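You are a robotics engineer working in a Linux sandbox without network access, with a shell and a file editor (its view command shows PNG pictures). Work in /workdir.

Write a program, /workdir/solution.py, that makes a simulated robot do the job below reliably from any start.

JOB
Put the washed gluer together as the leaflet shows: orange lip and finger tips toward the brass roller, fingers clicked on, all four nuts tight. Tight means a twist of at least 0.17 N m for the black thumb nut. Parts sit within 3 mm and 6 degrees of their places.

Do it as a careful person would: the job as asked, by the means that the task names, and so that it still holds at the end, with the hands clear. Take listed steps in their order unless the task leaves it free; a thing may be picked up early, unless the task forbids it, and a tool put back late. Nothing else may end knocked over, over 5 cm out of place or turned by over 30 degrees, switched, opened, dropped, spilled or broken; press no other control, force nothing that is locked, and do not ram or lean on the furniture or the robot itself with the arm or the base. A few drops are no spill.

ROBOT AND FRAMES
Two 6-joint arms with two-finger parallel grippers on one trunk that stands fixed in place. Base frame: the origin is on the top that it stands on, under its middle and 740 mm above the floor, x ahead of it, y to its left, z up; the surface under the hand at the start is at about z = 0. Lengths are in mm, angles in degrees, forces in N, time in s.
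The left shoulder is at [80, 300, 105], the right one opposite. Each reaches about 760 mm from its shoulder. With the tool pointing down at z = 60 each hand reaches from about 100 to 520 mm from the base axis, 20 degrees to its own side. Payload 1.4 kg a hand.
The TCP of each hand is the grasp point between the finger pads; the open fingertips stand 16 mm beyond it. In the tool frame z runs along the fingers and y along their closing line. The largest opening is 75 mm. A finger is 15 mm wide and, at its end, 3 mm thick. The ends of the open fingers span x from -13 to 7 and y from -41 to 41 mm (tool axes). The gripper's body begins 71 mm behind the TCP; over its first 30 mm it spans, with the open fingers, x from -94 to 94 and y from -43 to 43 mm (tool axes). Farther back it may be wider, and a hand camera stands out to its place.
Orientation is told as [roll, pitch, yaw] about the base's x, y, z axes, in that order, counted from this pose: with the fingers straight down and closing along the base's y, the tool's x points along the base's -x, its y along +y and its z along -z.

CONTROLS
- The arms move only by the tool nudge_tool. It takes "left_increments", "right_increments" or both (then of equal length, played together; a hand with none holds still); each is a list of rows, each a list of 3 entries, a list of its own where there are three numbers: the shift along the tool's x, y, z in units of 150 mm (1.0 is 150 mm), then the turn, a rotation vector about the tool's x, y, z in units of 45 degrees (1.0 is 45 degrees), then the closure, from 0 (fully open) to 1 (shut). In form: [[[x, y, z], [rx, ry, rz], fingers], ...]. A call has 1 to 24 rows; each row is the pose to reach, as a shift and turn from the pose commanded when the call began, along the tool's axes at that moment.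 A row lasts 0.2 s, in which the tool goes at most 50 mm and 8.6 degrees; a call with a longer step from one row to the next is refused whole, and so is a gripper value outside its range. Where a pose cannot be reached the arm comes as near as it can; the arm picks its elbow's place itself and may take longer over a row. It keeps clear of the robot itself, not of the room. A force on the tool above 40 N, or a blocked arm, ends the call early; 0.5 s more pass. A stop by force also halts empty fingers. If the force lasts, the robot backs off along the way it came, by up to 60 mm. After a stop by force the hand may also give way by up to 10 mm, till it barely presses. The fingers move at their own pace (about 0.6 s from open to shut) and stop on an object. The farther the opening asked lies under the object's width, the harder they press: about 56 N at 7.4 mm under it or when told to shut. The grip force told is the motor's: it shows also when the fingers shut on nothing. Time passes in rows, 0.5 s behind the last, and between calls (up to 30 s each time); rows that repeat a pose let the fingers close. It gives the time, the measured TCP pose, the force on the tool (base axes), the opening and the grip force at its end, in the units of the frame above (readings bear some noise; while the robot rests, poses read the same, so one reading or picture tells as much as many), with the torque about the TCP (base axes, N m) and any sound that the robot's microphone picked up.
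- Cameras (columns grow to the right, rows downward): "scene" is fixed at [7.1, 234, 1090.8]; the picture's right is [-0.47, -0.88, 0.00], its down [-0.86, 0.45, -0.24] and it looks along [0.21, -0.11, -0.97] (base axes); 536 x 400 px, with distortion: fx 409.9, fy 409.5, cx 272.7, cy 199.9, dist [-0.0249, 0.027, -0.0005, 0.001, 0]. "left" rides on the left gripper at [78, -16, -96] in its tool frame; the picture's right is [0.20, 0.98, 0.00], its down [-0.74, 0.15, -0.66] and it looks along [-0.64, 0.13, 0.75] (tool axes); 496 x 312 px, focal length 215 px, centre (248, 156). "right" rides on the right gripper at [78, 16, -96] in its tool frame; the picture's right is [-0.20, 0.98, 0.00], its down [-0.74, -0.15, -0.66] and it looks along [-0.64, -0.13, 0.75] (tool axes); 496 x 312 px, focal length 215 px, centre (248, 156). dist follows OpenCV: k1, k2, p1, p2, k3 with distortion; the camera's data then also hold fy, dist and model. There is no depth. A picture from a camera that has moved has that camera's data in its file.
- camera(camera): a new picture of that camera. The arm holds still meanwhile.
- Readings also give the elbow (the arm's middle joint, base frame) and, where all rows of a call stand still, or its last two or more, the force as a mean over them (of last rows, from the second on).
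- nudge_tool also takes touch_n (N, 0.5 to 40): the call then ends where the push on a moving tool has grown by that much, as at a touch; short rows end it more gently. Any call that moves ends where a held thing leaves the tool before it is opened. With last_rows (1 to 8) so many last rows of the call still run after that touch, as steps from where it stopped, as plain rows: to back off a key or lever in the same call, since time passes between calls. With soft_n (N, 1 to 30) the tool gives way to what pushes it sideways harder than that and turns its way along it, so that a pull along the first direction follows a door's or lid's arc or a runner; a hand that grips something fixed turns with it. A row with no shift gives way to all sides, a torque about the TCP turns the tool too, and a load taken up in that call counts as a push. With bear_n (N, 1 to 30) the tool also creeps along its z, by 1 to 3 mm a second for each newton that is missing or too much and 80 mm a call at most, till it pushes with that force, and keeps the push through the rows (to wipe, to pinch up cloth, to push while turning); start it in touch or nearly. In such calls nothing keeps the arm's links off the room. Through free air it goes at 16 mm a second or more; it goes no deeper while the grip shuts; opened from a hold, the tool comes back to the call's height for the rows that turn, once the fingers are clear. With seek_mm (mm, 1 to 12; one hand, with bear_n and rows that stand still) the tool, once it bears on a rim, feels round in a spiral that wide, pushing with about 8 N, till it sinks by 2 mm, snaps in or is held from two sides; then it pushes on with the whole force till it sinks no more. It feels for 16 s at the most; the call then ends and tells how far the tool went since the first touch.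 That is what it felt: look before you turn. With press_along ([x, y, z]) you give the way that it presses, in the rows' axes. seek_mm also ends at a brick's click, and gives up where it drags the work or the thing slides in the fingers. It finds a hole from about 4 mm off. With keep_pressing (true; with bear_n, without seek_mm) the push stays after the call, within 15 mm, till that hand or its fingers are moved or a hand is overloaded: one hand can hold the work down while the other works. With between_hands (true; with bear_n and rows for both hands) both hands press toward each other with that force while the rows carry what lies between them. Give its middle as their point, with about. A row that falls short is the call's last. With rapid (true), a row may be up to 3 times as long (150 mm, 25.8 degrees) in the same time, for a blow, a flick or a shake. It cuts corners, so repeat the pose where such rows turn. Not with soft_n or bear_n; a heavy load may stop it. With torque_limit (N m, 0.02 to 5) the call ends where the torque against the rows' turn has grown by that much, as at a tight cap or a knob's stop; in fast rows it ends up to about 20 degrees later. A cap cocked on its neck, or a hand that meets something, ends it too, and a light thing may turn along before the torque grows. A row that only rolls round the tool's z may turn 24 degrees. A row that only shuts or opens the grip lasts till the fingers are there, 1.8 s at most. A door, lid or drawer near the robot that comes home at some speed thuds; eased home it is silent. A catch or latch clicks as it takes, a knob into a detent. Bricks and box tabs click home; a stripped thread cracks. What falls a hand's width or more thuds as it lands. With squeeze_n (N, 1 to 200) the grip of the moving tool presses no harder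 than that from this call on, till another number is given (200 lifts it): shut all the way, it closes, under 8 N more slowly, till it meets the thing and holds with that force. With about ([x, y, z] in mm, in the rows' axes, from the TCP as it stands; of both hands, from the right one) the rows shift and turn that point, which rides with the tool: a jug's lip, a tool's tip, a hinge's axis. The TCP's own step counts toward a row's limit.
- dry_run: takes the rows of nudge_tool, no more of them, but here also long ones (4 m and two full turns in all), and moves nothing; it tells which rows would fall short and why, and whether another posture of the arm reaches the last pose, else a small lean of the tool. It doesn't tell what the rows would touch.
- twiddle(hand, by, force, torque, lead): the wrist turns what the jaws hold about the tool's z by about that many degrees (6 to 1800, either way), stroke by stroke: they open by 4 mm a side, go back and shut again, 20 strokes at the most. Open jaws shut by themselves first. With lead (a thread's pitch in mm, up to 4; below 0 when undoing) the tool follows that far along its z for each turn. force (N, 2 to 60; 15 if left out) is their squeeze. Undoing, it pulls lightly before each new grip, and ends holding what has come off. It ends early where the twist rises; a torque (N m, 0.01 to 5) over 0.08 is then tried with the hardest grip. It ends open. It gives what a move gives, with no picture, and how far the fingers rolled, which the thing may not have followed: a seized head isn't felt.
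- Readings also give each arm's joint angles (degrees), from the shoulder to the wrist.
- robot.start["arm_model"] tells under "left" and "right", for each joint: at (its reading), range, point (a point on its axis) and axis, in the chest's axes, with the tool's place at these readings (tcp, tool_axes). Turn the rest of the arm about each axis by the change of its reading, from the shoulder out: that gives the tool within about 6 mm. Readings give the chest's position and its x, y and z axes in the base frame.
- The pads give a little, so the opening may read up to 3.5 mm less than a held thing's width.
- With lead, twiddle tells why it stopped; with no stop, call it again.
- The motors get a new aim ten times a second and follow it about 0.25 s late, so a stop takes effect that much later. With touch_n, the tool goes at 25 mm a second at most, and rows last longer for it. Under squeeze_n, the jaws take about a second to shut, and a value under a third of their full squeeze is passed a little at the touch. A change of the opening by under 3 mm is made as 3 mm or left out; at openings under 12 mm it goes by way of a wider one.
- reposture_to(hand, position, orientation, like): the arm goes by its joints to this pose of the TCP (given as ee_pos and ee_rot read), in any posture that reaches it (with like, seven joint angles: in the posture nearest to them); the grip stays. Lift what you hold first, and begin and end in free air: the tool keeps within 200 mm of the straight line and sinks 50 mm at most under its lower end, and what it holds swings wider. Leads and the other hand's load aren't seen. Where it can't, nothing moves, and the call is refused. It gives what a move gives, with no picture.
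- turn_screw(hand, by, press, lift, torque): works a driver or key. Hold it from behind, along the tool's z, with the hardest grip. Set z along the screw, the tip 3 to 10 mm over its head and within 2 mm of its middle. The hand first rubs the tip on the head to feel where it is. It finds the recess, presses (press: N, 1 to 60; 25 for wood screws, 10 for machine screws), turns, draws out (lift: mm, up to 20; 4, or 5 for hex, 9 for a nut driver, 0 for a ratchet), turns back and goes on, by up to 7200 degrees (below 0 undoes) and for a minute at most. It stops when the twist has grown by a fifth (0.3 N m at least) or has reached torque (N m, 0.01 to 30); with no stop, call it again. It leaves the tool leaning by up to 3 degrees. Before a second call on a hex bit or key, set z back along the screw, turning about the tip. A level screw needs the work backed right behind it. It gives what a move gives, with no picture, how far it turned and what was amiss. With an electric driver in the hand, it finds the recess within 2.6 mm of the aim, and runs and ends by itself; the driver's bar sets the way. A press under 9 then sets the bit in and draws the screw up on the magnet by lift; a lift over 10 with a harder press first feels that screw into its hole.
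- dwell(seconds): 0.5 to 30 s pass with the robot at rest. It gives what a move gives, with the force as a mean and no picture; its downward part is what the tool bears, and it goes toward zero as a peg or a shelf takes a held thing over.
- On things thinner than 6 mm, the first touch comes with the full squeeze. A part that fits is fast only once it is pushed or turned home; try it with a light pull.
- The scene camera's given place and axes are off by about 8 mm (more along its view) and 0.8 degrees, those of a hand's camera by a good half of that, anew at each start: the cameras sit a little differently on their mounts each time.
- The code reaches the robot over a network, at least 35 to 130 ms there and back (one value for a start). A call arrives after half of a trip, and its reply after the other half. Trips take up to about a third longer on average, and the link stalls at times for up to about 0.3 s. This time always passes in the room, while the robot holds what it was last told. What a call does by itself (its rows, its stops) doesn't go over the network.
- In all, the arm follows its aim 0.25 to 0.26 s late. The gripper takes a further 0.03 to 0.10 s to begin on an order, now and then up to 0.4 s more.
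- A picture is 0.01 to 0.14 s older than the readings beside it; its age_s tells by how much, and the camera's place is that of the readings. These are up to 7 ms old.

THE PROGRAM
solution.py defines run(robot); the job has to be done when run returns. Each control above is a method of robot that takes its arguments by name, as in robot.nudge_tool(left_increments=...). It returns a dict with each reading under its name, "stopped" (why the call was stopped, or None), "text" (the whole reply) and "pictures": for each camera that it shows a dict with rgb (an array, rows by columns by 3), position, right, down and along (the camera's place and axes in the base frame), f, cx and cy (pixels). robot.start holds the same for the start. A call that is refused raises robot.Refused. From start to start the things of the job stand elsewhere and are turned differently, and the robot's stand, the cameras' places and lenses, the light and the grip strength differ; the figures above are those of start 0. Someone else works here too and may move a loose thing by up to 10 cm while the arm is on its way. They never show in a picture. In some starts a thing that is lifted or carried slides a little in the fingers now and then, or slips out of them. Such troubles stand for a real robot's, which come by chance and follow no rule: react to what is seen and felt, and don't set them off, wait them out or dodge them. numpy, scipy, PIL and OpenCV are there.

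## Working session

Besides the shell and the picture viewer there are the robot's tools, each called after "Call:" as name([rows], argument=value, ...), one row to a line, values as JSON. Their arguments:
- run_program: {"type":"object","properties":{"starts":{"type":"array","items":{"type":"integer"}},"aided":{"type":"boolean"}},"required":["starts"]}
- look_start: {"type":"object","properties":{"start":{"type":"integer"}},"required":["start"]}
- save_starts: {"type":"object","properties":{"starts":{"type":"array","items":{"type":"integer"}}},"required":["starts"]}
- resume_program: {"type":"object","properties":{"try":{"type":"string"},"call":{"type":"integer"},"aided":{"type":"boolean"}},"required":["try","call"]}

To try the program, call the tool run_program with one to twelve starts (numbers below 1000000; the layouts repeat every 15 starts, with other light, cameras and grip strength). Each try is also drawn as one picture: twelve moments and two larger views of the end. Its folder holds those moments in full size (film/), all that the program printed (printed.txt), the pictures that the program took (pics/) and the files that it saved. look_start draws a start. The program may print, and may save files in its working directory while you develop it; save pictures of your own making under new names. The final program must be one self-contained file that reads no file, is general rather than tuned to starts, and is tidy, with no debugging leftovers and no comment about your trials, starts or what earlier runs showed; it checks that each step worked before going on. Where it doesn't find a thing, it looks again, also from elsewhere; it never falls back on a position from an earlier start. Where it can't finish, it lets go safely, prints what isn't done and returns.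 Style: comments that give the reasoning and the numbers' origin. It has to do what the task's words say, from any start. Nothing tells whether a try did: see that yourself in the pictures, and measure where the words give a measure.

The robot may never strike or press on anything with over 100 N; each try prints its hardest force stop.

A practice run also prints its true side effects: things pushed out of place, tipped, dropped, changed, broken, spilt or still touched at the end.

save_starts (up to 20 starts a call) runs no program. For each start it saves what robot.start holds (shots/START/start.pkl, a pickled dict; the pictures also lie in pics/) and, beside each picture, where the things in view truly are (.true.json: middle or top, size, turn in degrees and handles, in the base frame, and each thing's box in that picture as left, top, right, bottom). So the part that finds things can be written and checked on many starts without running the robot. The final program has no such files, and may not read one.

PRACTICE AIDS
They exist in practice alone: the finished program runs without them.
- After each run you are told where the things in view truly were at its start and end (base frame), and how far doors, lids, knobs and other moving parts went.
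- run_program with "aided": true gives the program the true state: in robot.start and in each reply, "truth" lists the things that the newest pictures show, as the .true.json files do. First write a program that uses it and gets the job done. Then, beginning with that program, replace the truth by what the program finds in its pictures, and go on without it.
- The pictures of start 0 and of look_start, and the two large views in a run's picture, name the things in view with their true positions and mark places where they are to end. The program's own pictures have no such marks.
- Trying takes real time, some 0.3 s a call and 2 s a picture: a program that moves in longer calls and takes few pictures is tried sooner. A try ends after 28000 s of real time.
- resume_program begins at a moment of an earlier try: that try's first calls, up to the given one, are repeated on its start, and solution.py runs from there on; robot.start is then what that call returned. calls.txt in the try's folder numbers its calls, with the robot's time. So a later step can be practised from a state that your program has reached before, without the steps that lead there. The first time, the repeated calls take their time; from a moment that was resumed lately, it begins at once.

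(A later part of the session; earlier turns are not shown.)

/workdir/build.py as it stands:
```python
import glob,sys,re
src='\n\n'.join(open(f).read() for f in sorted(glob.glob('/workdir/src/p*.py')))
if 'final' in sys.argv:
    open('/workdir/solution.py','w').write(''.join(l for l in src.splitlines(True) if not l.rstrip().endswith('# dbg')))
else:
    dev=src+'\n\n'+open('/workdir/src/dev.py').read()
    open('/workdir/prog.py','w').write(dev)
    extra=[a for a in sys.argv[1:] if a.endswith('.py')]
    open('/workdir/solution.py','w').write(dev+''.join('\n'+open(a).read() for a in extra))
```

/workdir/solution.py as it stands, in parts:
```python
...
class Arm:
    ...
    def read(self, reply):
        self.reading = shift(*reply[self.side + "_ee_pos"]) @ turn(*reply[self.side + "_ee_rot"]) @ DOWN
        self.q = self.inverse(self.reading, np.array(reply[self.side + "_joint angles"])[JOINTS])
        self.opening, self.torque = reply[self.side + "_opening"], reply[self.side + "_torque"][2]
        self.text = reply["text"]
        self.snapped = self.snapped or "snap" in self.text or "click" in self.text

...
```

```bash
cd /workdir && cat src/p5_bench.py src/p6_plans.py
```

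```text
# ---------------------------------------------------------------------------------------------
# The bench: what stands where, and how the arms get about
# ---------------------------------------------------------------------------------------------

FOOT, TRUNK, LEAFLET, CRADLE = post_shape(62, 170), post_shape(45, 420), leaflet_shape(), cradle_shape()
# The trunk cannot be flown over, so a part is not put down where a hand would come within 15 mm of it.
BERTH = post_shape(60, 420), np.eye(4)
CRUISE = 135.0  # clears the studs, the tallest thing of the kit, while the arms are not yet calibrated


class Bench:
    def __init__(self, robot):
        self.robot = robot
        self.arms = [Arm(robot, "left"), Arm(robot, "right")]
        self.frame = None  # the gluer frame's pose
        self.sightings = {}  # for each view, the frame in the tool's axes and a weight matrix
        self.fixtures = [(FOOT, shift(*arm.foot)) for arm in self.arms] + [(TRUNK, np.eye(4))]
        # Until the leaflet is found, the hands keep out of all the room behind the frame.
        self.leaflet = [(LEAFLET, shift(440, y)) for y in (-130, 230)]
        self.parts = []
        self.last_seen = {}  # for each kind, the pose in which a part of it last went missing
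        self.misses = []  # (kind, point) wherever a close look did not show what was seen from afar
        self.bare = None  # a top view of the table, for finding a spot to put something down

    def screens(self):
        return self.leaflet + ([] if self.frame is None else [(FRAME, self.frame)])

    def obstacles(self, without=()):
        return self.fixtures + self.screens() + [(part.shape, part.pose) for part in self.parts
                                                 if part.pose is not None and part not in without]

    def assembly(self, but=None):
        return [(part.shape, part.pose) for part in self.parts if part.seat is not None and part.kind is not but]

    # Getting about

    def bodies(self, arm, tool, opening=None):
        held = [] if arm.held is None else [(arm.held.shape, tool @ arm.held.in_hand)]
        return hand_bodies(tool, arm.opening if opening is None else opening) + held

    def way_is_free(self, arm, a, b, margins):
        """Whether the way by the joints keeps off what is known, and above the loose parts, which may be moved.

        margins: the room that it needs at its start, on the way and at its end
        """
        obstacles = self.obstacles()
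        count = int(max(gap(arm.pose_at(a), arm.pose_at(b))[0] / 15, abs(a - b).max() / 5)) + 1
        for k in range(count + 1):
            bodies = self.bodies(arm, arm.pose_at(a + (b - a) * k / count))
            margin = min(margins[0] + 2 * k, margins[1], margins[2] + 2 * (count - k))
            if lowest(bodies) < 42 or clearance(bodies, obstacles, 12.0) < margin:
                return False
        return True

    def robot_allows(self, arm, path):
        """Asks the robot whether a list of joint angles keeps clear of its own body."""
        path = path[::-(1 + len(path) // 24)][::-1]
        text = self.robot.dry_run(**arm.rows([arm.forward(arm.aim_for(q))[0] for q in path]))["text"]
        note('dry', text[:200]) if "fall short" in text else None  # dbg
        return "fall short" not in text

    def column(self, arm, q):
        """Joint angles from q upward in steps of 15 mm, as far as the arm gets without touching anything."""
        column, obstacles = [q], self.obstacles()
        margin = min(2, clearance(self.bodies(arm, arm.pose_at(q)), obstacles) - 0.5)
        for height in range(15, 215, 15):
            higher = arm.lifted(q, height)
            if higher is None or clearance(self.bodies(arm, arm.pose_at(higher)), obstacles) < margin:
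                break
            column.append(higher)
        return column

    def travel(self, arm, q):
        """Takes the arm to these joint angles: up, across at the lowest level that is free, and down."""
        columns = [self.column(arm, end) for end in (arm.goal, q)]
        heights = [np.array([arm.pose_at(each)[2, 3] for each in column]) for column in columns]
        levels = sorted({tuple(min(len(z) - 1, int((z < level).sum())) for z in heights)
                         for level in range(0, 420, 15)})
        # Beside a tall thing no height gives 12 mm of room. The way then starts or ends with what there is, and
        # stays low, so that a part that slips does not fall far. Failing that, the highest way is the safest.
        start, end = (max(clearance(self.bodies(arm, arm.pose_at(each)), self.obstacles(), 14.0) for each in column)
                      for column in columns)
        ways = [(level, (start - 2, 12, max(0.4, end - 2)), False) for level in levels]
        ways += [(level, (start - 4, 0.4, 0.4), detour) for detour in (False, True) for level in levels[:-5:-1]]
        for (i, j), margins, detour in ways:
            up, down = columns[0][:i + 1], columns[1][j::-1]
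            stops = [up[-1], down[0]]
            if detour:  # the arm swings round and rolls the hand while it is bent as when parked
                stops[1:1] = [np.r_[stop[0], self.parked(arm)[1:5], stop[5]] for stop in stops]
            if all(self.way_is_free(arm, a, b, margins) for a, b in zip(stops, stops[1:])):
                across = [each for a, b in zip(stops, stops[1:]) for each in arm.eased(a, b)]
                if self.robot_allows(arm, up + across + down):
                    if not arm.aim_known:
                        arm.follow(up)
                        arm.renew_aim()
                        up = up[-1:]
                    note('  DETOUR') if detour else None  # dbg
                    return arm.follow(up[1:] + across + down[1:])
        raise Trouble("there is no free way")

    def viewpoint(self, arm, point, distance, yaws=(0, 45, -45, 90, -90), leans=(0, 10, 20, 30, 40), floor=60):
        """Joint angles that show a point in the half of the picture that the fingers leave free."""
        in_tool = moved(arm.mount, np.array([0, -0.27, 0.96]) * distance)
        obstacles = self.obstacles()
        for yaw in yaws:
            for lean in leans:
                tool = shift(*point) @ tool_pose((0, 0, 0), arm.bearing_of(point) + yaw, lean) @ shift(*-in_tool)
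                q, bodies = arm.joints_for(tool, spare=4), self.bodies(arm, tool)
                if q is not None and lowest(bodies) > floor and clearance(bodies, obstacles, 15.0) >= 15:
                    return q
        return None

    def look_from(self, arm, q):
        """A picture taken at these joint angles, or None if the arm cannot get there."""
        if q is None:
            return None
        try:
            self.travel(arm, q)
        except Trouble:
            return None
        return arm.picture()

    def look_at(self, arm, point, distance, **limits):
        return self.look_from(arm, self.viewpoint(arm, point, distance, **limits))

    def parked(self, arm):
        return arm.needs(tool_pose(arm.foot + [250, arm.sign * 60, 185], arm.sign * 14, 15))

    def park(self, arm):
        if abs(self.parked(arm) - arm.goal).max() > 5:
            self.travel(arm, self.parked(arm))

    def make_room(self, arm):
        for other in self.arms:
            if other is not arm:
                self.park(other)

    # Calibration

    def adjust(self):
        """Refines the arms' errors and the frame's pose so that they explain all sightings of the frame."""
        # Joints are off by degrees, links and feet by millimetres; the frame lies flat on the table.
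        spread = np.r_[np.radians([2.0] * 6), sigmas((1.5, 0.7, 1.5), 0.3), sigmas((2, 2, 4), (0.5, 0.7, 0.5))]
        prior = np.r_[spread, spread, 1e3, 1e3, 1e3] ** -2.0
        for _ in range(3):
            H, g = np.diag(prior), -prior * np.r_[self.arms[0].errors, self.arms[1].errors, 0, 0, 0]
            for view, (seen, weight) in self.sightings.items():
                arm = view.arm
                back, J = inv(arm.pose_at(view.q)), np.zeros((6, 39))
                first = 18 * self.arms.index(arm)
                J[:, first:first + 18] = np.c_[arm.forward(view.q + arm.offsets)[1], np.eye(6),
                                               adjoint(back @ shift(*arm.foot))]
                J[:, 36:] = -adjoint(back @ self.frame)[:, [0, 1, 5]]
                error = untwist(back @ self.frame @ inv(seen))
                weight = weight / (1 + error @ weight @ error / 100)
                H, g = H + J.T @ weight @ J, g + J.T @ weight @ error
            step = np.linalg.solve(H, g)
            for k, arm in enumerate(self.arms):
                arm.set_errors(arm.errors + step[18 * k:18 * k + 18])
            self.frame = self.frame @ twist([step[36], step[37], 0, 0, 0, step[38]])

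    def sight_frame(self, view, guesses, tilts=(0,), reach=20):
        """Looks for the frame round the guesses, allowing for a camera that is off by the tilts."""
        view.arm.mount_camera(view)
        self.sightings.pop(view, None)
        best = Fit(None)
        for guess in guesses:
            poses = [about(view.tool[:3, 3], turn(a, b)) @ guess @ turn(yaw=yaw)
                     for a in tilts for b in tilts for yaw in tilts]
            for pose in view.slide(FRAME, poses, reach, count=4):
                fit = view.fit(FRAME, pose, sigmas(15, 5), view.tool, reaches=(8, 8, 6, 6, 5, 4, 3, 2, 1.5, 1.5))
                if fit.count > 200 and fit.share > best.share:
                    best = fit
            if best.share > 0.8:
                break
        note('frame', view.arm.side, best.share, best.count, '' if self.frame is None or best.pose is None else untwist(inv(self.frame) @ best.pose) * U)  # dbg
        if best.share < 0.7:  # a wrong place gives about 0.6, the right one 0.85
            return False
        if self.frame is None:
            self.frame = shift(*best.pose[:2, 3]) @ turn(yaw=yaw_of(best.pose))
        noise = inv(best.information + np.diag(sigmas(20, 10) ** -2.0)) + np.diag(sigmas(0.3, 0.08) ** 2)
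        self.sightings[view] = inv(view.tool) @ best.pose, inv(noise)
        return True

    def move_frame(self, pose):
        """Takes note that the frame, which stands loose, has been shifted with all that is in it."""
        pose = shift(*pose[:2, 3]) @ turn(yaw=yaw_of(pose))
        for part in self.parts:
            if part.seat is not None:
                part.pose = pose @ inv(self.frame) @ part.pose
        self.frame = pose

    def calibrate(self, arm):
        """Looks at the frame from many postures, which shows the errors of the arm's readings."""
        unsure = (-5, 0, 5), 36
        for point in ((330, 0, 0), (330, 150, 0), (330, -150, 0)):
            view = self.look_at(arm, point if self.frame is None else self.frame[:3, 3], 330, floor=CRUISE)
            if view is not None and arm.calibrate_camera():
                arm.mount_camera(view)
                known = [] if self.frame is None else [self.frame]
                if self.sight_frame(view, known + frame_guesses(view), *unsure):
                    break
        else:
            raise Trouble("the frame was not found")
        views = [view]
        for x, y, distance, yaw, lean in ((0, 40, 300, 45, 10), (-30, 60, 270, 85, 0), (0, 0, 260, 20, 35),
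                                          (30, -20, 260, -10, 10), (0, 0, 300, -45, 15), (-40, 50, 280, -85, 0),
                                          (-20, -40, 270, -60, 30), (0, 70, 260, 0, 0)):
            self.adjust()
            view = self.look_at(arm, moved(self.frame, (x, arm.sign * y, 20)), distance, yaws=(yaw, 0.6 * yaw),
                                leans=range(lean, 45, 8), floor=CRUISE - 10)
            if view is not None:
                views.append(view)
                self.sight_frame(view, [self.frame]) or self.sight_frame(view, [self.frame], *unsure)
        self.adjust()
        return views

    def survey(self, arm):
        """Pictures of the table in a fan round the arm's foot; each shows a strip 170 mm wide and 500 mm long."""
        views = []
        for bearing in (72, 50, 30, 10, -10, -30, -48, -65):
            yaw, far = arm.sign * bearing, 260 if bearing < 60 else 205  # the hand stays over the kit's own space
            q = arm.joints_for(tool_pose(arm.foot + moved(turn(yaw=yaw), (far, 0, 80)), yaw - arm.sign * 90, -10))
            view = None if q is None else self.look_from(arm, arm.lifted(q, 80))
            views += [view] if view else []
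        return views

    def begin(self):
        """Calibrates the arms, and finds the leaflet and the parts in the pictures taken on the way."""
        for arm in self.arms:
            arm.follow(arm.eased(arm.goal, arm.lifted(arm.goal, 70)))
            arm.renew_aim()
        views = []
        for arm in self.arms:
            views += self.calibrate(arm) + self.survey(arm)
            self.park(arm)
        for _ in range(2):  # now that the errors are roughly known, a wrong first fit can be put right
            for view in views:
                self.sight_frame(view, [self.frame], reach=8)
            self.adjust()
        self.sightings.clear()
        for view in views:
            view.arm.mount_camera(view)
        note('errors', *[arm.errors * np.r_[[57.3] * 6, U, U] for arm in self.arms], untwist(self.frame) * U)  # dbg
        self.bare = Overhead(views, 0)
        self.leaflet = [(LEAFLET, pose) for pose in self.bare.leaflet(self.frame)] or self.leaflet
        for kind in KINDS:
            self.take_stock(kind, views)
        self.fixtures += [(CRADLE, part.pose) for part in self.parts if part.kind in (BRASS_ROLLER, BLACK_ROLLER)]

    # Finding the parts

    def missing(self, kind):
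        return kind.count - sum(part.kind.upright is kind for part in self.parts)

    def lose(self, part, pose):
        self.parts.remove(part)
        self.last_seen[part.kind.upright] = pose @ part.ends

    def doubts(self, kind, point):
        """How often a close look has missed a part at this spot. What is still found there may be a look-alike."""
        return sum(each is kind and norm(spot - point) < 10 for each, spot in self.misses)

    def take_stock(self, kind, views, fallen=False, least=0.0):
        """Adds those parts of a kind that the views show, with at least this likeness, and that are not yet known."""
        taken = [body for body in self.obstacles() if body[0] not in (CRADLE, STRIP.shape)]  # these two bear parts

        def best(found):
            kept, covered = [], self.bare.footprint(taken)
            for score, part in sorted(found, key=lambda item: 0.1 * self.doubts(kind, item[1].pose[:3, 3]) - item[0]):
                own = self.bare.footprint([(part.shape, part.pose)])
                if score > max(least, kind.least) and (own & covered).sum() < 0.3 * own.sum():
                    kept.append((score, part))
                    covered |= own
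            note('stock', kind.name, *[f'{s:.2f}{getattr(p.kind, "label", "")}@{p.pose[0, 3]:.0f},{p.pose[1, 3]:.0f},{p.pose[2, 3]:.0f},{yaw_of(p.pose):.0f}/{tilt_of(p.pose):.0f}' for s, p in kept[:self.missing(kind) + 1]], '| below', max([s for s, p in found if s <= kind.least] + [0.0]))  # dbg
            return kept[:self.missing(kind)]

        def find(side, lies):
            return search(side, views, taken, self.screens(), lies)

        if fallen:
            found = [each for side in kind.sides() for each in find(side, side.flat())]
            if sum(score > 0.8 for score, _ in best(found)) < self.missing(kind):
                found += [each for side in kind.sides() for each in find(side, side.propped())]
        else:
            found = find(kind, [[shift(z=z)] for z in kind.rests])
        for _, part in best(found):
            part.fallen = fallen
            part.tell_ends(self.last_seen.get(kind, self.frame))
            self.parts.append(part)

    def look_round(self, kind, point):
        """Looks for missing parts of a kind near a point, and failing that on the whole table."""
        views = []
        for arm in sorted(self.arms, key=lambda arm: norm(point[:2] - arm.foot[:2])):
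            self.make_room(arm)
            for dx, dy, yaw in ((0, 0, 0), (0, 0, 70), (0, 0, -70), (-70, 0, 0), (70, 0, 0), (0, -80, 0), (0, 80, 0)):
                view = self.look_at(arm, np.array([point[0] + dx, point[1] + dy, 0]), 250 + kind.shape.radius / 2,
                                    yaws=(yaw,) if yaw else (0, 45, -45, 90, -90), leans=(-10, 0, 10, 20, 30))
                views += [view] if view else []
            if len(views) > 2:
                break
        if views and self.doubts(kind, point) < 2:
            self.take_stock(kind, views, fallen=True, least=0.7)  # a look-alike gives up to 0.68
        if self.missing(kind):
            for arm in self.arms:
                self.make_room(arm)
                views += self.survey(arm)
            self.take_stock(kind, views, fallen=True)


def frame_guesses(view):
    """Poses round the largest blue patch on the table, the likeliest first."""
    redder, bluer, _ = view.colour.transpose(2, 0, 1)
    mask = cv2.morphologyEx(((bluer > 0.22) & (redder < 0.05)).astype(np.uint8), cv2.MORPH_OPEN, np.ones((5, 5)))
    points = view.on_plane(np.argwhere(mask)[:, ::-1], BASE_TOP)
    points = points[norm(points, axis=1) < 560]
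    if len(points) < 2000:
        return []
    x, y, _ = np.percentile(points, (5, 95), axis=0).mean(0)
    offsets = [(dx, dy, yaw) for dx in range(-60, 61, 20) for dy in range(-60, 61, 20) for yaw in range(-30, 31, 10)]
    offsets.sort(key=lambda o: np.hypot(o[0], o[1]) + 3 * abs(o[2]))
    return [shift(x + dx, y + dy) @ turn(yaw=yaw) for dx, dy, yaw in offsets[:60]]
# ---------------------------------------------------------------------------------------------
# Choosing grips
# ---------------------------------------------------------------------------------------------

PICK_GAP, RELEASE_GAP, STROKE_GAP = 12.0, 6.0, 9.0  # by how much the fingers stand wider than the part
HOVER = 45.0  # the fingertips then clear the tallest loose part
NUT_HOVER = 22.0  # and then a nut that stands at the top of its thread


class Grip:
    """A way of holding a part: the arm, and the tool's pose in the part's axes."""

    def __init__(self, arm, kind, hold, tips, yaw, lean, slack=PICK_GAP):
        self.arm, self.kind, self.width, self.tips, self.lean, self.slack = arm, kind, hold.width, tips, lean, slack
        yaw += 90 * (hold.across == "x")
        self.key = arm.side, tips, yaw, lean
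        # A fingertip is 10.8 mm wide, with its middle at (1.6, 0, 16) in the tool's axes.
        corner = 5.4 * abs(np.sin(np.radians(lean)))
        self.tool = shift(*tips) @ tool_pose((0, 0, corner), yaw, lean) @ shift(-1.6, 0, -16)

    def access(self, part):
        """From how high a part is approached, and with how much wider fingers: there is less room in the frame."""
        return (HOVER, self.slack) if part.seat is None else (part.kind.entry + 14, RELEASE_GAP)

    def cost(self, pose, rise, slack, obstacles):
        """How awkward it is to hold the part at this pose and to lift it by `rise`; infinite if it cannot be done."""
        tool = pose @ self.tool
        low = self.arm.joints_for(tool, spare=2.5)
        high = None if low is None else self.arm.joints_for(raised(tool, rise), low, spare=2.5)
        if high is None:
            return np.inf
        opening = min(OPEN, self.width + slack)
        hand = hand_bodies(tool, opening)
        if lowest(hand[:2]) < -4 or lowest(hand[2:]) < 2:  # only the fingertips may press on the table, with 2 N
            return np.inf
        room = min(clearance(hand_bodies(raised(tool, height), opening), obstacles, 6.0)
                   for height in np.linspace(0, rise, 4))
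        if room < 0.5:
            return np.inf
        spare = min(self.arm.spare(low), self.arm.spare(high))
        far = norm(tool[:2, 3] - self.arm.foot[:2])  # a stretched arm is softer, a folded one meets its own foot
        off_centre = (2 * norm(self.tips[:2]) / self.kind.shape.radius) ** 2
        return (self.lean / 25) ** 2 + 4 / spare + 1 / room + (far / 450) ** 4 + (150 / far) ** 4 + off_centre


class Plan:
    """One move of a part: the grip, the pose at which it ends, and whether that is to "seat", "rest" or "tumble" it."""

    def __init__(self, cost, part, grip, target, purpose):
        self.cost, self.part, self.grip, self.target, self.purpose = cost, part, grip, target, purpose


def cheapest(plans):
    if not plans:
        raise Trouble("there is no way to take it there")
    return min(plans, key=lambda plan: plan.cost)


class Planner:
    def __init__(self, bench):
        self.bench = bench
        self.refused = set()  # grips that have led to trouble since the last move that worked

    def grips(self, kind, cramped=False, hold=None):
        """The grips with this hold or the usual one; for a cramped spot, more of them, with the fingers opened less."""
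        holds = [kind.hold, kind.spare] if cramped and kind.spare and not hold else [hold or kind.hold]
        yaws = range(0, 360, 180 if kind.period else 45)
        leans, slack = (range(-56, 57, 7), RELEASE_GAP) if cramped else (range(-42, 43, 7), PICK_GAP)
        return [Grip(arm, kind, each, tips, yaw, lean, slack)
                for arm in self.bench.arms for each in holds for tips in each.tips for yaw in yaws for lean in leans]

    def starts(self, parts, hold=None):
        """The ways to pick up one of these like parts, as (cost, part, grip), the best first."""
        for cramped in (False, True):
            starts = [(grip.cost(part.pose, *grip.access(part), self.bench.obstacles([part])), part, grip)
                      for part in parts for grip in self.grips(part.kind, cramped, hold)
                      if grip.key not in self.refused]
            starts = sorted((start for start in starts if start[0] < np.inf), key=lambda start: start[0])
            if starts:
                break
        return starts

    def next_move(self, kind, seat):
        """The best way to get one of the loose parts of a kind to its seat, or else toward it."""
        bench = self.bench
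        loose = [part for part in bench.parts if part.kind.upright is kind and not part.fitted]
        astray = [part for part in loose if part.seat is not None]  # what stands in the frame comes first
        fallen = [part for part in loose if part.kind is not kind or kind is FINGER and not is_flat(part.pose)]
        if fallen and not astray:
            return self.toward_upright(fallen[0])
        starts = self.starts(astray or loose)
        if kind is PLATE:
            # On the bare table, the fingertips get only its 4 mm of thickness, and the least slide drops it.
            # So it is first lifted onto its strip, where they reach past it, and by one of its ribs if that can be.
            deep = [start for start in starts if start[2].tips[2] < -5]
            on_strip = [part.pose @ shift(z=10) @ each
                        for part in bench.parts if part.kind is STRIP for each in kind.turns()]
            for hold in () if deep or astray else (kind.spare, kind.hold):
                with suppress(Trouble):
                    return self.toward(self.starts(loose, hold), on_strip, "rest", hold)
            starts = deep or starts
        # What looks the same both ways round need not be so: the fingers click onto the peg bar one way only.
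        # So the parts go in the way round that they were laid out; the others are turned if there is no such way.
        places = [bench.frame @ seat @ each for each in kind.turns()]
        with suppress(Trouble):
            return self.toward(starts, places[:1] if kind.period else places, "seat")
        return self.toward(starts, [] if kind is PEG_BAR else places[1:], "seat")

    def toward(self, starts, places, purpose, hold=None):
        """The best move from one of the starts to one of the places, or to a stop on the way there."""
        if not starts or not places:
            raise Trouble("there is no way to take it there")
        kind, endings = starts[0][1].kind, {}
        obstacles = self.bench.obstacles([part for _, part, _ in starts if part.seat is not None or kind.count == 1])
        rise = kind.entry + 14 if purpose == "seat" else HOVER
        for grip in self.grips(kind, hold=hold):
            cost, k = min((grip.cost(pose, rise, RELEASE_GAP, obstacles), k) for k, pose in enumerate(places))
            if cost < np.inf:
                endings[grip.key] = cost, places[k], grip
        plans = [Plan(cost + endings[grip.key][0], part, grip, endings[grip.key][1], purpose)
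                 for cost, part, grip in starts if grip.key in endings]
        # From a hand that leans far, the camera sees the seat too flatly: a stop on the way is better.
        steep = [plan for plan in plans if abs(plan.grip.lean) <= 21 or purpose == "rest"]
        final_grips = [grip for _, _, grip in sorted(endings.values(), key=lambda ending: ending[0])
                       if abs(grip.lean) <= 21 or not plans]
        return cheapest(steep or self.relays(starts, final_grips) or plans)

    def relays(self, starts, final_grips):
        """Moves to spots on the table from which one of the first of the final grips can take the part on."""
        plans = []
        final_grips = [grip for grip in final_grips if grip.tips[2] + grip.kind.floor > -5][:3]
        for cost, part, grip in starts[:6] if final_grips else ():
            obstacles = self.bench.obstacles([part]) + [BERTH]
            for pose in self.free_poses(part, (grip.arm, final_grips[0].arm)):
                total = cost + grip.cost(pose, HOVER, RELEASE_GAP, obstacles)
                if total < np.inf:
                    total += min(each.cost(pose, HOVER, PICK_GAP, obstacles) for each in final_grips)
                if total < np.inf:
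                    plans.append(Plan(total, part, grip, pose, "rest"))
                if len(plans) > 11:
                    return plans
        return plans

    def toward_upright(self, part):
        """A move that tumbles a toppled part onto its next side, or else lays it flat where there is room for that."""
        kind, starts, obstacles, plans = part.kind, self.starts([part]), self.bench.obstacles([part]) + [BERTH], []

        def suits(grip):
            if kind is kind.upright:
                return grip.lean == 0
            return lowest(hand_bodies(kind.tumble @ grip.tool, grip.width)[2:]) > 2

        if kind is not kind.upright and is_flat(part.pose):
            for cost, _, grip in [start for start in starts if suits(start[2])][:4]:
                for spot in self.free_poses(part, [grip.arm]):
                    total = cost + grip.cost(spot @ kind.tumble, HOVER, RELEASE_GAP, obstacles)
                    plans += [Plan(total, part, grip, spot @ kind.tumble, "tumble")] if total < np.inf else []
        next_grips = [grip for grip in self.grips(kind) if starts and grip.arm is starts[0][2].arm and suits(grip)]
        return cheapest(plans or self.relays(starts, next_grips))

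    def free_poses(self, part, arms):
        """Poses of the part on bare table, the handiest for these arms first."""
        bench, top = self.bench, self.bench.bare
        gone = top.footprint([(each.shape, each.first_pose) for each in bench.parts], 12)
        free = (cv2.medianBlur(top.bare.astype(np.uint8), 5) | gone) > top.footprint(bench.obstacles([part]))
        poses = []
        for yaw in range(0, 360, 20):
            under, round_it = (top.cover(free, top.stencil(part.shape, yaw, grow)) for grow in (10, 30))
            for row, column in np.argwhere(under[::10, ::10] > 0.999) * 10:
                point = top.CORNER + top.CELL * np.array([row, column])
                far = [norm(point - arm.foot[:2]) for arm in arms]
                if point[0] > 130 and min(far) > 180:
                    pose = shift(*point, part.kind.floor) @ turn(yaw=yaw)
                    poses.append((max(far) - 300 * round_it[row, column], pose))
        return [pose for _, pose in sorted(poses, key=lambda item: item[0])[:250]]

    def resting_places(self, arm):
        """Where this arm can put down what it holds: best where it came from."""
        part, obstacles = arm.held, self.bench.obstacles()
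        for pose in ([] if part.taken_from is None else [part.taken_from]) + self.free_poses(part, [arm]):
            tool = pose @ inv(part.in_hand)
            if (all(arm.joints_for(raised(tool, height)) is not None for height in (-3, HOVER))
                    and clearance(hand_bodies(tool, part.width + RELEASE_GAP), obstacles) > 0):
                yield pose

    def strokes(self, nut):
        """The grip that turns a nut the farthest at a time, and its yaws, clockwise in steps of 10 degrees."""
        obstacles, centre, ways = self.bench.obstacles([nut]), (self.bench.frame @ nut.seat)[:3, 3], []
        for arm in self.bench.arms:
            for lean in range(-21, 22, 7):
                grip, yaws = Grip(arm, NUT, NUT.hold, (0, 0, 3.5), 0, lean), []
                for yaw in arm.bearing_of(centre) + np.arange(170, -171, -10):
                    tool = shift(*centre) @ turn(yaw=yaw) @ grip.tool
                    free = (all(arm.joints_for(raised(tool, height), spare=3) is not None for height in (0, NUT_HOVER))
                            and clearance(hand_bodies(tool, grip.width + STROKE_GAP), obstacles) > 2)
                    yaws = yaws[-17:] + [yaw] if free else []
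                    ways.append((len(yaws) - abs(lean) / 7 - 6 * (grip.key in self.refused), grip, yaws))
        _, grip, yaws = max(ways, key=lambda way: way[0])
        if len(yaws) < 4:
            raise Trouble("it is out of reach")
        return grip, yaws
```

```bash
cd /workdir && python3 build.py && python3 -c "import ast;ast.parse(open('solution.py').read())" && cp -r src src_v10 && df -h . | tail -1
```

```text
/dev/vda        252G  5.7G   76G   7% /
```

Call:
run_program(starts=[66,109,110,112,113,119])

```text
start 66: the program ran to its end; ended at 2758 s after 1666 calls; force stops 0; side effects: none; picture: runs/042_start66/film.png
truly, at the start (base frame, mm): bronze bearing middle [227.0, 400.0, 15.0], turned -100.0 degrees; red cheek cap middle [428.0, 461.0, 5.0], turned -113.0 degrees; bronze bearing middle [128.0, 450.0, 15.0], turned -110.0 degrees; nylon bearing middle [478.0, -227.0, 16.0], turned -64.0 degrees; red cheek cap middle [337.0, -398.0, 5.0], turned -76.0 degrees; steel glue pan middle [178.0, 269.0, 12.0], turned -94.0 degrees; brass glue roller middle [324.0, 315.0, 25.0], turned -90.0 degrees; black rubber roller middle [396.0, 315.0, 25.0], turned -90.0 degrees; orange wiper bar middle [277.0, -195.0, 8.0], turned -95.0 degrees; peg bar middle [352.0, -207.0, 11.0], turned -84.0 degrees; steel feed plate middle [98.0, -108.0, 7.0], turned -93.0 degrees; black thumb nut middle [258.0, 235.0, 7.0], turned -98.0 degrees; black thumb nut middle [167.0, 3.0, 7.0], turned -84.0 degrees; black thumb nut middle [222.0, 107.0, 7.0], turned -93.0 degrees; black thumb nut middle [146.0, 58.0, 7.0], turned -80.0 degrees; brass stripper finger middle [475.0, -103.0, 7.0], turned -14.0 degrees
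truly, at the end (base frame, mm): bronze bearing middle [355.0, 150.0, 41.0], turned -90.0 degrees; nylon bearing middle [355.0, 150.0, 72.0], turned -90.0 degrees; red cheek cap middle [354.0, 150.0, 95.0], turned -90.0 degrees; bronze bearing middle [355.0, -30.0, 41.0], turned -90.0 degrees; nylon bearing middle [355.0, -30.0, 72.0], turned -90.0 degrees; red cheek cap middle [354.0, -31.0, 95.0], turned -90.0 degrees; steel glue pan middle [355.0, 61.0, 26.0], turned -90.0 degrees; brass glue roller middle [355.0, 59.0, 46.0], turned -90.0 degrees; black rubber roller middle [354.0, 59.0, 80.0], turned -90.0 degrees; orange wiper bar middle [315.0, 59.0, 49.0], turned -90.0 degrees; peg bar middle [405.0, 59.0, 52.0], turned -90.0 degrees; steel feed plate middle [289.0, 60.0, 70.0], turned -90.0 degrees; black thumb nut middle [327.0, -30.0, 106.0], turned 166.0 degrees; black thumb nut middle [383.0, -30.0, 106.0], turned 173.0 degrees; black thumb nut middle [327.0, 150.0, 106.0], turned -19.0 degrees; black thumb nut middle [383.0, 150.0, 106.0], turned -7.0 degrees
Setback with the bronze bearing: stopped in row 6 (left hand): the held thing left the tool.
Setback with the wiper bar: it is not where it was.
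Setback with the brass finger: it is out of reach.
Setback with the brass finger: it is out of reach.
Setback with the feed plate: the pose is out of reach.
Setback with the feed plate: the pose is out of reach.
Setback with the feed plate: the pose is out of reach.
The gluer is put together.

start 109: the program ran to its end; ended at 2430 s after 1445 calls; force stops 0; side effects: none; picture: runs/042_start109/film.png
truly, at the start (base frame, mm): bronze bearing middle [253.0, 399.0, 15.0], turned -99.0 degrees; nylon bearing middle [379.0, -282.0, 16.0], turned -79.0 degrees; red cheek cap middle [294.0, 482.0, 5.0], turned -75.0 degrees; bronze bearing middle [211.0, 504.0, 15.0], turned -67.0 degrees; nylon bearing middle [485.0, -356.0, 16.0], turned -68.0 degrees; red cheek cap middle [283.0, -390.0, 5.0], turned -108.0 degrees; steel glue pan middle [213.0, 280.0, 12.0], turned -98.0 degrees; brass glue roller middle [324.0, 315.0, 25.0], turned -90.0 degrees; black rubber roller middle [396.0, 315.0, 25.0], turned -90.0 degrees; orange wiper bar middle [291.0, -208.0, 8.0], turned -91.0 degrees; peg bar middle [453.0, -208.0, 11.0], turned -92.0 degrees; steel feed plate middle [106.0, -103.0, 7.0], turned -85.0 degrees; black thumb nut middle [166.0, 96.0, 7.0], turned -105.0 degrees; black thumb nut middle [224.0, 163.0, 7.0], turned -93.0 degrees; black thumb nut middle [186.0, 45.0, 7.0], turned -118.0 degrees; black thumb nut middle [214.0, -57.0, 7.0], turned -74.0 degrees
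truly, at the end (base frame, mm): bronze bearing middle [355.0, -30.0, 41.0], turned -90.0 degrees; red cheek cap middle [354.0, 150.0, 95.0], turned -90.0 degrees; nylon bearing middle [355.0, -30.0, 72.0], turned -90.0 degrees; red cheek cap middle [354.0, -31.0, 95.0], turned -90.0 degrees; steel glue pan middle [354.0, 60.0, 26.0], turned -90.0 degrees; brass glue roller middle [355.0, 60.0, 46.0], turned -90.0 degrees; black rubber roller middle [355.0, 59.0, 80.0], turned -90.0 degrees; orange wiper bar middle [315.0, 60.0, 49.0], turned -90.0 degrees; peg bar middle [405.0, 60.0, 52.0], turned -90.0 degrees; steel feed plate middle [289.0, 60.0, 70.0], turned -90.0 degrees; black thumb nut middle [327.0, 150.0, 106.0], turned -75.0 degrees; black thumb nut middle [327.0, -30.0, 106.0], turned -148.0 degrees; black thumb nut middle [383.0, 150.0, 106.0], turned -84.0 degrees; black thumb nut middle [383.0, -30.0, 106.0], turned -132.0 degrees; brass stripper finger middle [392.0, 104.0, 64.0], turned -90.0 degrees; brass stripper finger middle [392.0, 60.0, 64.0], turned -90.0 degrees
Setback with the feed plate: the pose is out of reach.
The gluer is put together.

start 110: the program ran to its end; ended at 2514 s after 1467 calls; force stops 0; side effects: none; picture: runs/042_start110/film.png
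truly, at the start (base frame, mm): bronze bearing middle [257.0, 306.0, 15.0], turned -76.0 degrees; nylon bearing middle [250.0, -260.0, 16.0], turned -93.0 degrees; red cheek cap middle [412.0, 468.0, 5.0], turned -87.0 degrees; bronze bearing middle [238.0, 463.0, 15.0], turned -93.0 degrees; nylon bearing middle [343.0, -364.0, 16.0], turned -80.0 degrees; red cheek cap middle [223.0, -363.0, 5.0], turned -98.0 degrees; steel glue pan middle [169.0, 277.0, 12.0], turned -89.0 degrees; brass glue roller middle [324.0, 315.0, 25.0], turned -90.0 degrees; black rubber roller middle [396.0, 315.0, 25.0], turned -90.0 degrees; orange wiper bar middle [317.0, -196.0, 8.0], turned -88.0 degrees; peg bar middle [474.0, -126.0, 11.0], turned -86.0 degrees; steel feed plate middle [163.0, -164.0, 7.0], turned -81.0 degrees; black thumb nut middle [210.0, 157.0, 7.0], turned -108.0 degrees; black thumb nut middle [193.0, 94.0, 7.0], turned -121.0 degrees; black thumb nut middle [166.0, 10.0, 7.0], turned -84.0 degrees; black thumb nut middle [188.0, -40.0, 7.0], turned -78.0 degrees
truly, at the end (base frame, mm): bronze bearing middle [355.0, -30.0, 41.0], turned -90.0 degrees; nylon bearing middle [355.0, -30.0, 72.0], turned -90.0 degrees; red cheek cap middle [354.0, 150.0, 95.0], turned -90.0 degrees; red cheek cap middle [354.0, -31.0, 95.0], turned -90.0 degrees; steel glue pan middle [356.0, 61.0, 26.0], turned -90.0 degrees; brass glue roller middle [354.0, 60.0, 46.0], turned -90.0 degrees; black rubber roller middle [355.0, 60.0, 80.0], turned -90.0 degrees; orange wiper bar middle [315.0, 60.0, 49.0], turned -90.0 degrees; peg bar middle [405.0, 60.0, 52.0], turned -90.0 degrees; steel feed plate middle [289.0, 60.0, 70.0], turned -90.0 degrees; black thumb nut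 middle [327.0, -30.0, 106.0], turned -120.0 degrees; black thumb nut middle [383.0, 150.0, 106.0], turned -88.0 degrees; black thumb nut middle [327.0, 150.0, 106.0], turned -5.0 degrees; black thumb nut middle [383.0, -30.0, 106.0], turned -128.0 degrees; brass stripper finger middle [393.0, 104.0, 64.0], turned -90.0 degrees; brass stripper finger middle [393.0, 16.0, 64.0], turned -90.0 degrees
The gluer is put together.

start 112: the program ran to its end; ended at 2514 s after 1493 calls; force stops 0; side effects: none; picture: runs/042_start112/film.png
truly, at the start (base frame, mm): nylon bearing middle [237.0, -306.0, 16.0], turned -100.0 degrees; red cheek cap middle [394.0, 479.0, 5.0], turned -65.0 degrees; bronze bearing middle [276.0, 508.0, 15.0], turned -115.0 degrees; nylon bearing middle [429.0, -314.0, 16.0], turned -125.0 degrees; red cheek cap middle [370.0, -378.0, 5.0], turned -79.0 degrees; steel glue pan middle [202.0, 272.0, 12.0], turned -81.0 degrees; brass glue roller middle [324.0, 315.0, 25.0], turned -90.0 degrees; black rubber roller middle [396.0, 315.0, 25.0], turned -90.0 degrees; orange wiper bar middle [276.0, -173.0, 8.0], turned -91.0 degrees; peg bar middle [338.0, -185.0, 11.0], turned -99.0 degrees; steel feed plate middle [155.0, -182.0, 7.0], turned -79.0 degrees; black thumb nut middle [216.0, 164.0, 7.0], turned -84.0 degrees; black thumb nut middle [177.0, 90.0, 7.0], turned -103.0 degrees; black thumb nut middle [221.0, 79.0, 7.0], turned -87.0 degrees; black thumb nut middle [159.0, -22.0, 7.0], turned -78.0 degrees; brass stripper finger middle [415.0, -112.0, 7.0], turned 9.0 degrees
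truly, at the end (base frame, mm): red cheek cap middle [355.0, 150.0, 95.0], turned -90.0 degrees; bronze bearing middle [355.0, -30.0, 41.0], turned -90.0 degrees; nylon bearing middle [355.0, -30.0, 72.0], turned -90.0 degrees; red cheek cap middle [354.0, -30.0, 95.0], turned -91.0 degrees; steel glue pan middle [356.0, 61.0, 26.0], turned -90.0 degrees; brass glue roller middle [355.0, 61.0, 46.0], turned -90.0 degrees; black rubber roller middle [356.0, 60.0, 80.0], turned -90.0 degrees; orange wiper bar middle [316.0, 60.0, 49.0], turned -90.0 degrees; peg bar middle [405.0, 60.0, 52.0], turned -90.0 degrees; steel feed plate middle [289.0, 60.0, 70.0], turned -90.0 degrees; black thumb nut middle [327.0, -30.0, 106.0], turned -145.0 degrees; black thumb nut middle [327.0, 150.0, 106.0], turned -71.0 degrees; black thumb nut middle [383.0, 150.0, 106.0], turned -68.0 degrees; black thumb nut middle [383.0, -30.0, 106.0], turned -137.0 degrees; brass stripper finger middle [393.0, 60.0, 64.0], turned -90.0 degrees; brass stripper finger middle [393.0, 104.0, 64.0], turned -90.0 degrees
The gluer is put together.

start 113: the program ran to its end; ended at 2587 s after 1543 calls; force stops 0; side effects: none; picture: runs/042_start113/film.png
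truly, at the start (base frame, mm): bronze bearing middle [184.0, 416.0, 15.0], turned -67.0 degrees; nylon bearing middle [279.0, -364.0, 16.0], turned -104.0 degrees; red cheek cap middle [304.0, 494.0, 5.0], turned -105.0 degrees; bronze bearing middle [261.0, 399.0, 15.0], turned -73.0 degrees; nylon bearing middle [425.0, -308.0, 16.0], turned -92.0 degrees; red cheek cap middle [161.0, -344.0, 5.0], turned -122.0 degrees; steel glue pan middle [203.0, 287.0, 12.0], turned -87.0 degrees; brass glue roller middle [324.0, 315.0, 25.0], turned -90.0 degrees; black rubber roller middle [396.0, 315.0, 25.0], turned -90.0 degrees; orange wiper bar middle [295.0, -178.0, 8.0], turned -100.0 degrees; peg bar middle [366.0, -205.0, 11.0], turned -97.0 degrees; steel feed plate middle [158.0, -146.0, 7.0], turned -81.0 degrees; black thumb nut middle [208.0, 167.0, 7.0], turned -63.0 degrees; black thumb nut middle [195.0, 87.0, 7.0], turned -122.0 degrees; black thumb nut middle [219.0, 38.0, 7.0], turned -89.0 degrees; black thumb nut middle [146.0, 61.0, 7.0], turned -84.0 degrees
truly, at the end (base frame, mm): bronze bearing middle [355.0, -30.0, 41.0], turned -90.0 degrees; nylon bearing middle [355.0, 150.0, 72.0], turned -90.0 degrees; red cheek cap middle [356.0, 151.0, 95.0], turned -90.0 degrees; bronze bearing middle [355.0, 150.0, 41.0], turned -90.0 degrees; nylon bearing middle [355.0, -30.0, 72.0], turned -90.0 degrees; red cheek cap middle [354.0, -29.0, 95.0], turned -90.0 degrees; steel glue pan middle [355.0, 61.0, 26.0], turned -90.0 degrees; brass glue roller middle [355.0, 61.0, 46.0], turned -90.0 degrees; black rubber roller middle [355.0, 60.0, 80.0], turned -90.0 degrees; orange wiper bar middle [315.0, 60.0, 49.0], turned -90.0 degrees; peg bar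 middle [405.0, 60.0, 52.0], turned -90.0 degrees; steel feed plate middle [289.0, 60.0, 70.0], turned -90.0 degrees; black thumb nut middle [327.0, -30.0, 106.0], turned -120.0 degrees; black thumb nut middle [327.0, 150.0, 106.0], turned -94.0 degrees; black thumb nut middle [383.0, -30.0, 106.0], turned -146.0 degrees; black thumb nut middle [383.0, 150.0, 106.0], turned -3.0 degrees
The gluer is put together.

start 119: the program ran to its end; ended at 2497 s after 1480 calls; force stops 0; side effects: none; picture: runs/042_start119/film.png
truly, at the start (base frame, mm): nylon bearing middle [340.0, -308.0, 16.0], turned -79.0 degrees; red cheek cap middle [304.0, 474.0, 5.0], turned -118.0 degrees; bronze bearing middle [212.0, 477.0, 15.0], turned -105.0 degrees; nylon bearing middle [475.0, -258.0, 16.0], turned -122.0 degrees; red cheek cap middle [165.0, -313.0, 5.0], turned -63.0 degrees; steel glue pan middle [176.0, 290.0, 12.0], turned -102.0 degrees; brass glue roller middle [324.0, 315.0, 25.0], turned -90.0 degrees; black rubber roller middle [396.0, 315.0, 25.0], turned -90.0 degrees; orange wiper bar middle [296.0, -173.0, 8.0], turned -102.0 degrees; peg bar middle [370.0, -175.0, 11.0], turned -87.0 degrees; steel feed plate middle [145.0, -164.0, 7.0], turned -72.0 degrees; black thumb nut middle [150.0, 89.0, 7.0], turned -104.0 degrees; black thumb nut middle [197.0, 119.0, 7.0], turned -96.0 degrees; black thumb nut middle [210.0, 19.0, 7.0], turned -117.0 degrees; black thumb nut middle [180.0, -32.0, 7.0], turned -69.0 degrees; brass stripper finger middle [416.0, -110.0, 7.0], turned -2.0 degrees
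truly, at the end (base frame, mm): nylon bearing middle [355.0, 150.0, 72.0], turned -90.0 degrees; red cheek cap middle [355.0, 150.0, 95.0], turned -90.0 degrees; bronze bearing middle [355.0, 150.0, 41.0], turned -90.0 degrees; red cheek cap middle [354.0, -29.0, 95.0], turned -90.0 degrees; steel glue pan middle [355.0, 61.0, 26.0], turned -90.0 degrees; brass glue roller middle [355.0, 60.0, 46.0], turned -90.0 degrees; black rubber roller middle [355.0, 61.0, 80.0], turned -90.0 degrees; orange wiper bar middle [315.0, 60.0, 49.0], turned -90.0 degrees; peg bar middle [405.0, 60.0, 52.0], turned -90.0 degrees; steel feed plate middle [289.0, 60.0, 70.0], turned -90.0 degrees; black thumb nut middle [383.0, 150.0, 106.0], turned -72.0 degrees; black thumb nut middle [327.0, 150.0, 106.0], turned -63.0 degrees; black thumb nut middle [327.0, -30.0, 106.0], turned -172.0 degrees; black thumb nut middle [383.0, -30.0, 106.0], turned -129.0 degrees; brass stripper finger middle [392.0, 60.0, 64.0], turned -90.0 degrees; brass stripper finger middle [393.0, 16.0, 64.0], turned -90.0 degrees
The gluer is put together.
```

```bash
cd /workdir; for s in 66 109; do echo "--- $s"; awk '/step 1 clock/{f=1} f' runs/042_start$s/notes.txt | cut -c1-220; done
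```

```text
--- 66
[1564 p204] step 1 clock 2579.20
[1569 p205]   lying 0.95 0.95 147 [ 1.27  1.4  -0.4  -0.02 -0.06 -0.18]
[1569 p205] == feed plate ('right', (0, -62.8, 4.5), 180, 0) False rest  [ 216.44 -171.12    9.64    0.01   -0.08 -178.52]
[1574 p206]   lying 0.85 0.85 425 [ 0.06  0.91 -0.5   0.03 -0.09 -0.02]
[1576 p206] STOP right None ["right hand out of reach, approached as far as the arm can: row 2 (row 2: the arm would meet the robot's body; short by 3.0 mm and 1.0 degrees)"]
[1576 p206] TROUBLE the pose is out of reach
[1582 p207]   lying 0.97 0.97 147 [-0.46 -0.49 -0.04 -0.01  0.   -0.06]
[1582 p207] == feed plate ('right', (0, -62.8, 4.5), 180, 7) False rest  [ 215.99 -171.61    9.6     0.01   -0.09 -178.58]
[1587 p208]   lying 0.78 0.78 427 [ 0.03  0.23 -0.73 -0.04  0.11 -0.2 ]
[1592 p208]    go 4 [-0.34  1.41  0.1 ] -0.03 [-0.05 -0.04  0.03  0.19 -0.01 -0.06]
[1593 p209]   lying 0.80 0.80 407 [ 0.35  0.73  0.98 -0.22 -0.03  0.34]
[1594 p209] STOP right None ["right hand out of reach, approached as far as the arm can: row 2 (row 2: the arm would meet the robot's body; short by 4.0 mm and 0.0 degrees)"]
[1594 p209] TROUBLE the pose is out of reach
[1600 p210]   frame 0.86 373 [-0.38 -0.93 -0.18  0.1   0.08  0.4 ]
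[1603 p211]   lying 0.97 0.97 147 [-0.45  0.47  0.08  0.01  0.    0.25]
[1603 p211] == feed plate ('right', (0, -62.8, 4.5), 180, -7) False rest  [ 215.53 -171.15    9.68    0.01   -0.07 -178.33]
[1608 p212]   lying 0.87 0.87 420 [-0.75 -0.81 -1.46  0.33 -0.12 -0.25]
[1609 p212] STOP right None ["right hand out of reach, approached as far as the arm can: row 7 (row 7: the arm would meet the robot's body; short by 4.0 mm and 1.0 degrees)"]
[1609 p212] TROUBLE the pose is out of reach
[1615 p213]   lying 0.97 0.97 147 [ 0.7  -0.6  -0.04 -0.    0.01 -0.25]
[1615 p213] == feed plate ('right', (0, -62.8, 4.5), 0, 0) False rest  [ 216.25 -171.73    9.64   -0.05    0.      1.42]
[1619 p214]   lying 0.95 0.95 429 [-0.79  0.49  0.52 -0.14  0.07  0.03]
[1620 p214]    go 0 [ 0.13 -0.21 -0.23] -0.01 [ 0.01  0.   -0.01  0.    0.01  0.01]
[1621 p215]   lying 0.92 0.92 372 [ 0.97  0.79 -0.   -0.13  0.05 -0.28]
[1622 p215]   at grasp [-0.36 -0.66  0.66]
[1623 p215]   closed 2.70 [-0.36 -0.27  0.64] 55.90
[1625 p215]    go 1 [-0.05 -0.43 -0.46] 2.49 [-0.08  0.01  0.01  0.06 -0.04 -0.15]
[1625 p215]   lifted 2.49 2.70
[1626 p216]   held  93/94 [-0.04 -0.09  0.03  0.31  0.11 -0.14]
[1629 p217]   held  94/95 [-0.01 -0.14  0.04  0.34 -0.01 -0.16]
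[1630 p217]    go 0 [-0.01 -0.18 -0.44] 2.55 [-0.09  0.    0.02  0.05 -0.04 -0.17]
[1631 p217]   down [-0.17  0.11  2.34]
[1633 p217]   released [-0.11 -0.01  0.1 ]
[1634 p217] == feed plate ('right', (0, 0, -7), 90, 7) True seat  [270.26  64.84  62.9    0.     0.     1.6 ]
[1638 p218]   lying 0.98 0.98 334 [-0.33 -1.95 -1.48 -0.17 -0.04  0.28]
[1639 p218]    go 0 [-0.12 -0.5  -0.05] 0.03 [ 0.02  0.01 -0.   -0.01  0.01  0.01]
[1640 p219]   lying 0.95 0.95 341 [ 0.6   0.2  -0.01  0.12  0.01 -0.19]
[1641 p219]   at grasp [-0.68 -0.51  0.71]
[1642 p219]   closed 55.50 [ 0.15 -0.58 -0.3 ] 56.00
[1643 p219]    go 0 [-0.79 -0.77 -1.25] 1.74 [ 0.03  0.02 -0.01 -0.01  0.01  0.02]
[1643 p219]   lifted 1.74 55.50
[1644 p220]   held  95/94 [-0.04  0.13  0.06  0.06  0.05  0.09]
[1647 p221]   held  95/95 [-0.1  -0.06 -0.17  0.27  0.21 -0.12]
[1647 p221]   frame 0.97 35 [-0.51 -0.33 -0.9   0.14 -0.07 -0.02]
[1651 p221]    go 1 [0.15 0.17 1.57] 3.06 [ 0.    0.12 -0.14  0.11 -0.05 -0.  ]
[1652 p222]   held  94/94 [-0.07 -0.12 -0.04  0.45  0.14 -0.2 ]
[1652 p222]   frame 0.91 22 [ 0.06 -1.23 -0.85  0.12 -0.06  0.09]
[1652 p222]   line up [-1.04  0.39  0.63  0.16  0.01  0.04]
[1653 p222]    go 0 [ 0.67 -0.72  0.8 ] 2.97 [ 0.02  0.09 -0.11  0.07 -0.03  0.02]
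[1654 p223]   held  92/93 [-0.07 -0.1  -0.02  0.41  0.13 -0.15]
[1654 p223]   frame 0.77 22 [-0.09 -2.31 -0.33  0.06 -0.05  0.16]
[1654 p223]   line up [-1.71 -0.82  0.47 -0.07  0.33  0.22]
[1657 p223]    go 2 [ 0.05  0.07 -0.45] 3.03 [ 0.01  0.12 -0.14  0.1  -0.01 -0.01]
[1659 p223]   sink -0.6,0.7,5.5 -0.9,1.1,0.4
[1661 p223]   released [-0.18 -0.6  -0.4 ]
[1663 p224]   frame 0.89 28 [-0.82 -0.9  -0.39  0.03 -0.06 -0.03]
[1663 p224]   fitted 0.90 355 -0.81 -0.29 0.89
[1666 p224] cpu 198.41 real 4439.74 clock 2758.30
--- 109
[1378 p180] step 1 clock 2315.10
[1383 p181]   lying 0.97 0.97 142 [ 1.08  0.82 -0.42 -0.03  0.01 -0.06]
[1383 p181] == feed plate ('right', (0, -62.8, 4.5), 180, 0) False rest  [ 226.26 -172.99    9.43   -0.04   -0.09 -179.44]
[1388 p182]   lying 0.94 0.94 424 [ 0.86  0.82 -1.01 -0.23  0.1  -0.12]
[1389 p182] STOP right None ["right hand out of reach, approached as far as the arm can: row 3 (row 3: the arm would meet the robot's body; short by 9.0 mm and 0.0 degrees)"]
[1389 p182] TROUBLE the pose is out of reach
[1395 p183]   lying 0.97 0.97 147 [ 0.2  -0.38 -0.    0.    0.   -0.13]
[1395 p183] == feed plate ('right', (0, -62.8, 4.5), 0, 0) False rest  [ 226.47 -173.36    9.43   -0.05    0.03    0.43]
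[1399 p184]   lying 0.95 0.95 424 [-0.83  1.4  -0.67  0.07 -0.14  0.08]
[1401 p184]    go 1 [-0.25 -0.14  0.09] 0.07 [ 0.   -0.02 -0.01 -0.01  0.01  0.01]
[1402 p185]   lying 0.92 0.92 382 [ 1.02  0.39  0.31 -0.17  0.17 -0.27]
[1403 p185]   at grasp [-0.07 -0.39  0.57]
[1404 p185]   closed 2.70 [-0.17 -0.08  0.36] 50.60
[1407 p185]    go 2 [0.26 0.38 0.93] 2.49 [-0.   -0.11  0.03 -0.06  0.02  0.01]
[1407 p185]   lifted 2.49 2.70
[1408 p186]   held SLID 78/97 [-0.   -0.03  0.23  0.54 -0.14 -0.19]
[1411 p187]   held  94/94 [-0.06 -0.   -0.02  0.01 -0.01 -0.05]
[1412 p187]    go 0 [-0.33 -0.09 -0.22] 2.46 [ 0.01 -0.11  0.02 -0.05  0.03  0.02]
[1413 p187]   down [-0.12  0.29  2.04]
[1415 p187]   released [-0.19  0.11  0.22]
[1416 p187] == feed plate ('right', (0, 0, -7), 90, 7) True seat  [283.99  61.66  62.9    0.     0.     0.61]
[1420 p188]   lying 0.99 0.99 336 [-1.01 -0.29 -1.59 -0.13 -0.03  0.1 ]
[1421 p188]    go 0 [-0.11  0.02 -0.4 ] 0.06 [-0.01  0.   -0.    0.01 -0.01 -0.  ]
[1422 p189]   lying 0.98 0.98 341 [ 1.31 -0.14 -0.17  0.01  0.04 -0.25]
[1423 p189]   at grasp [-0.29  0.31  0.24]
[1424 p189]   closed 55.60 [ 0.02 -0.33  0.  ] 50.90
[1425 p189]    go 0 [-0.66  0.07 -1.55] 1.82 [ 0.   -0.    0.01  0.01  0.    0.01]
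[1425 p189]   lifted 1.82 55.60
[1426 p190]   held  92/91 [ 0.29  0.2   0.01 -0.07 -0.05  0.14]
[1429 p191]   held  94/95 [ 0.24  0.05 -0.32  0.12  0.07 -0.05]
[1429 p191]   frame 0.97 39 [-0.25  0.35 -0.12  0.01 -0.01 -0.03]
[1432 p191]    go 0 [-0.49 -0.14 -1.49] 1.92 [-0.    0.    0.    0.01 -0.01 -0.01]
[1433 p192]   held  92/87 [ 0.3   0.07 -0.13  0.2  -0.03  0.01]
[1433 p192]   frame 0.90 21 [-0.63 -0.59 -0.93  0.1  -0.08 -0.03]
[1433 p192]   line up [-1.14 -0.61 -2.66 -0.22  0.14 -0.18]
[1435 p192]    go 1 [ 0.58 -0.21  1.65] 2.75 [ 0.04 -0.03  0.   -0.07 -0.02 -0.06]
[1436 p193]   held  93/97 [ 0.29  0.03 -0.19  0.25 -0.02  0.  ]
[1436 p193]   frame 0.91 23 [-1.94 -1.08 -0.75  0.1  -0.1   0.03]
[1436 p193]   line up [-0.46 -2.06  0.72  0.2   0.02  0.15]
[1437 p193]    go 0 [-0.29 -0.38  0.74] 2.73 [ 0.03  0.   -0.04 -0.05 -0.03 -0.06]
[1439 p193]   sink 0.7,0.3,7.8 0.4,0.1,-0.3
[1441 p193]   released [-0.01 -0.11  0.49]
[1443 p194]   frame 0.91 35 [ 0.05 -1.01 -0.09  0.02 -0.01  0.05]
[1443 p194]   fitted 0.94 352 -0.80 -0.20 0.94
[1445 p194] cpu 164.83 real 4159.03 clock 2429.90
```

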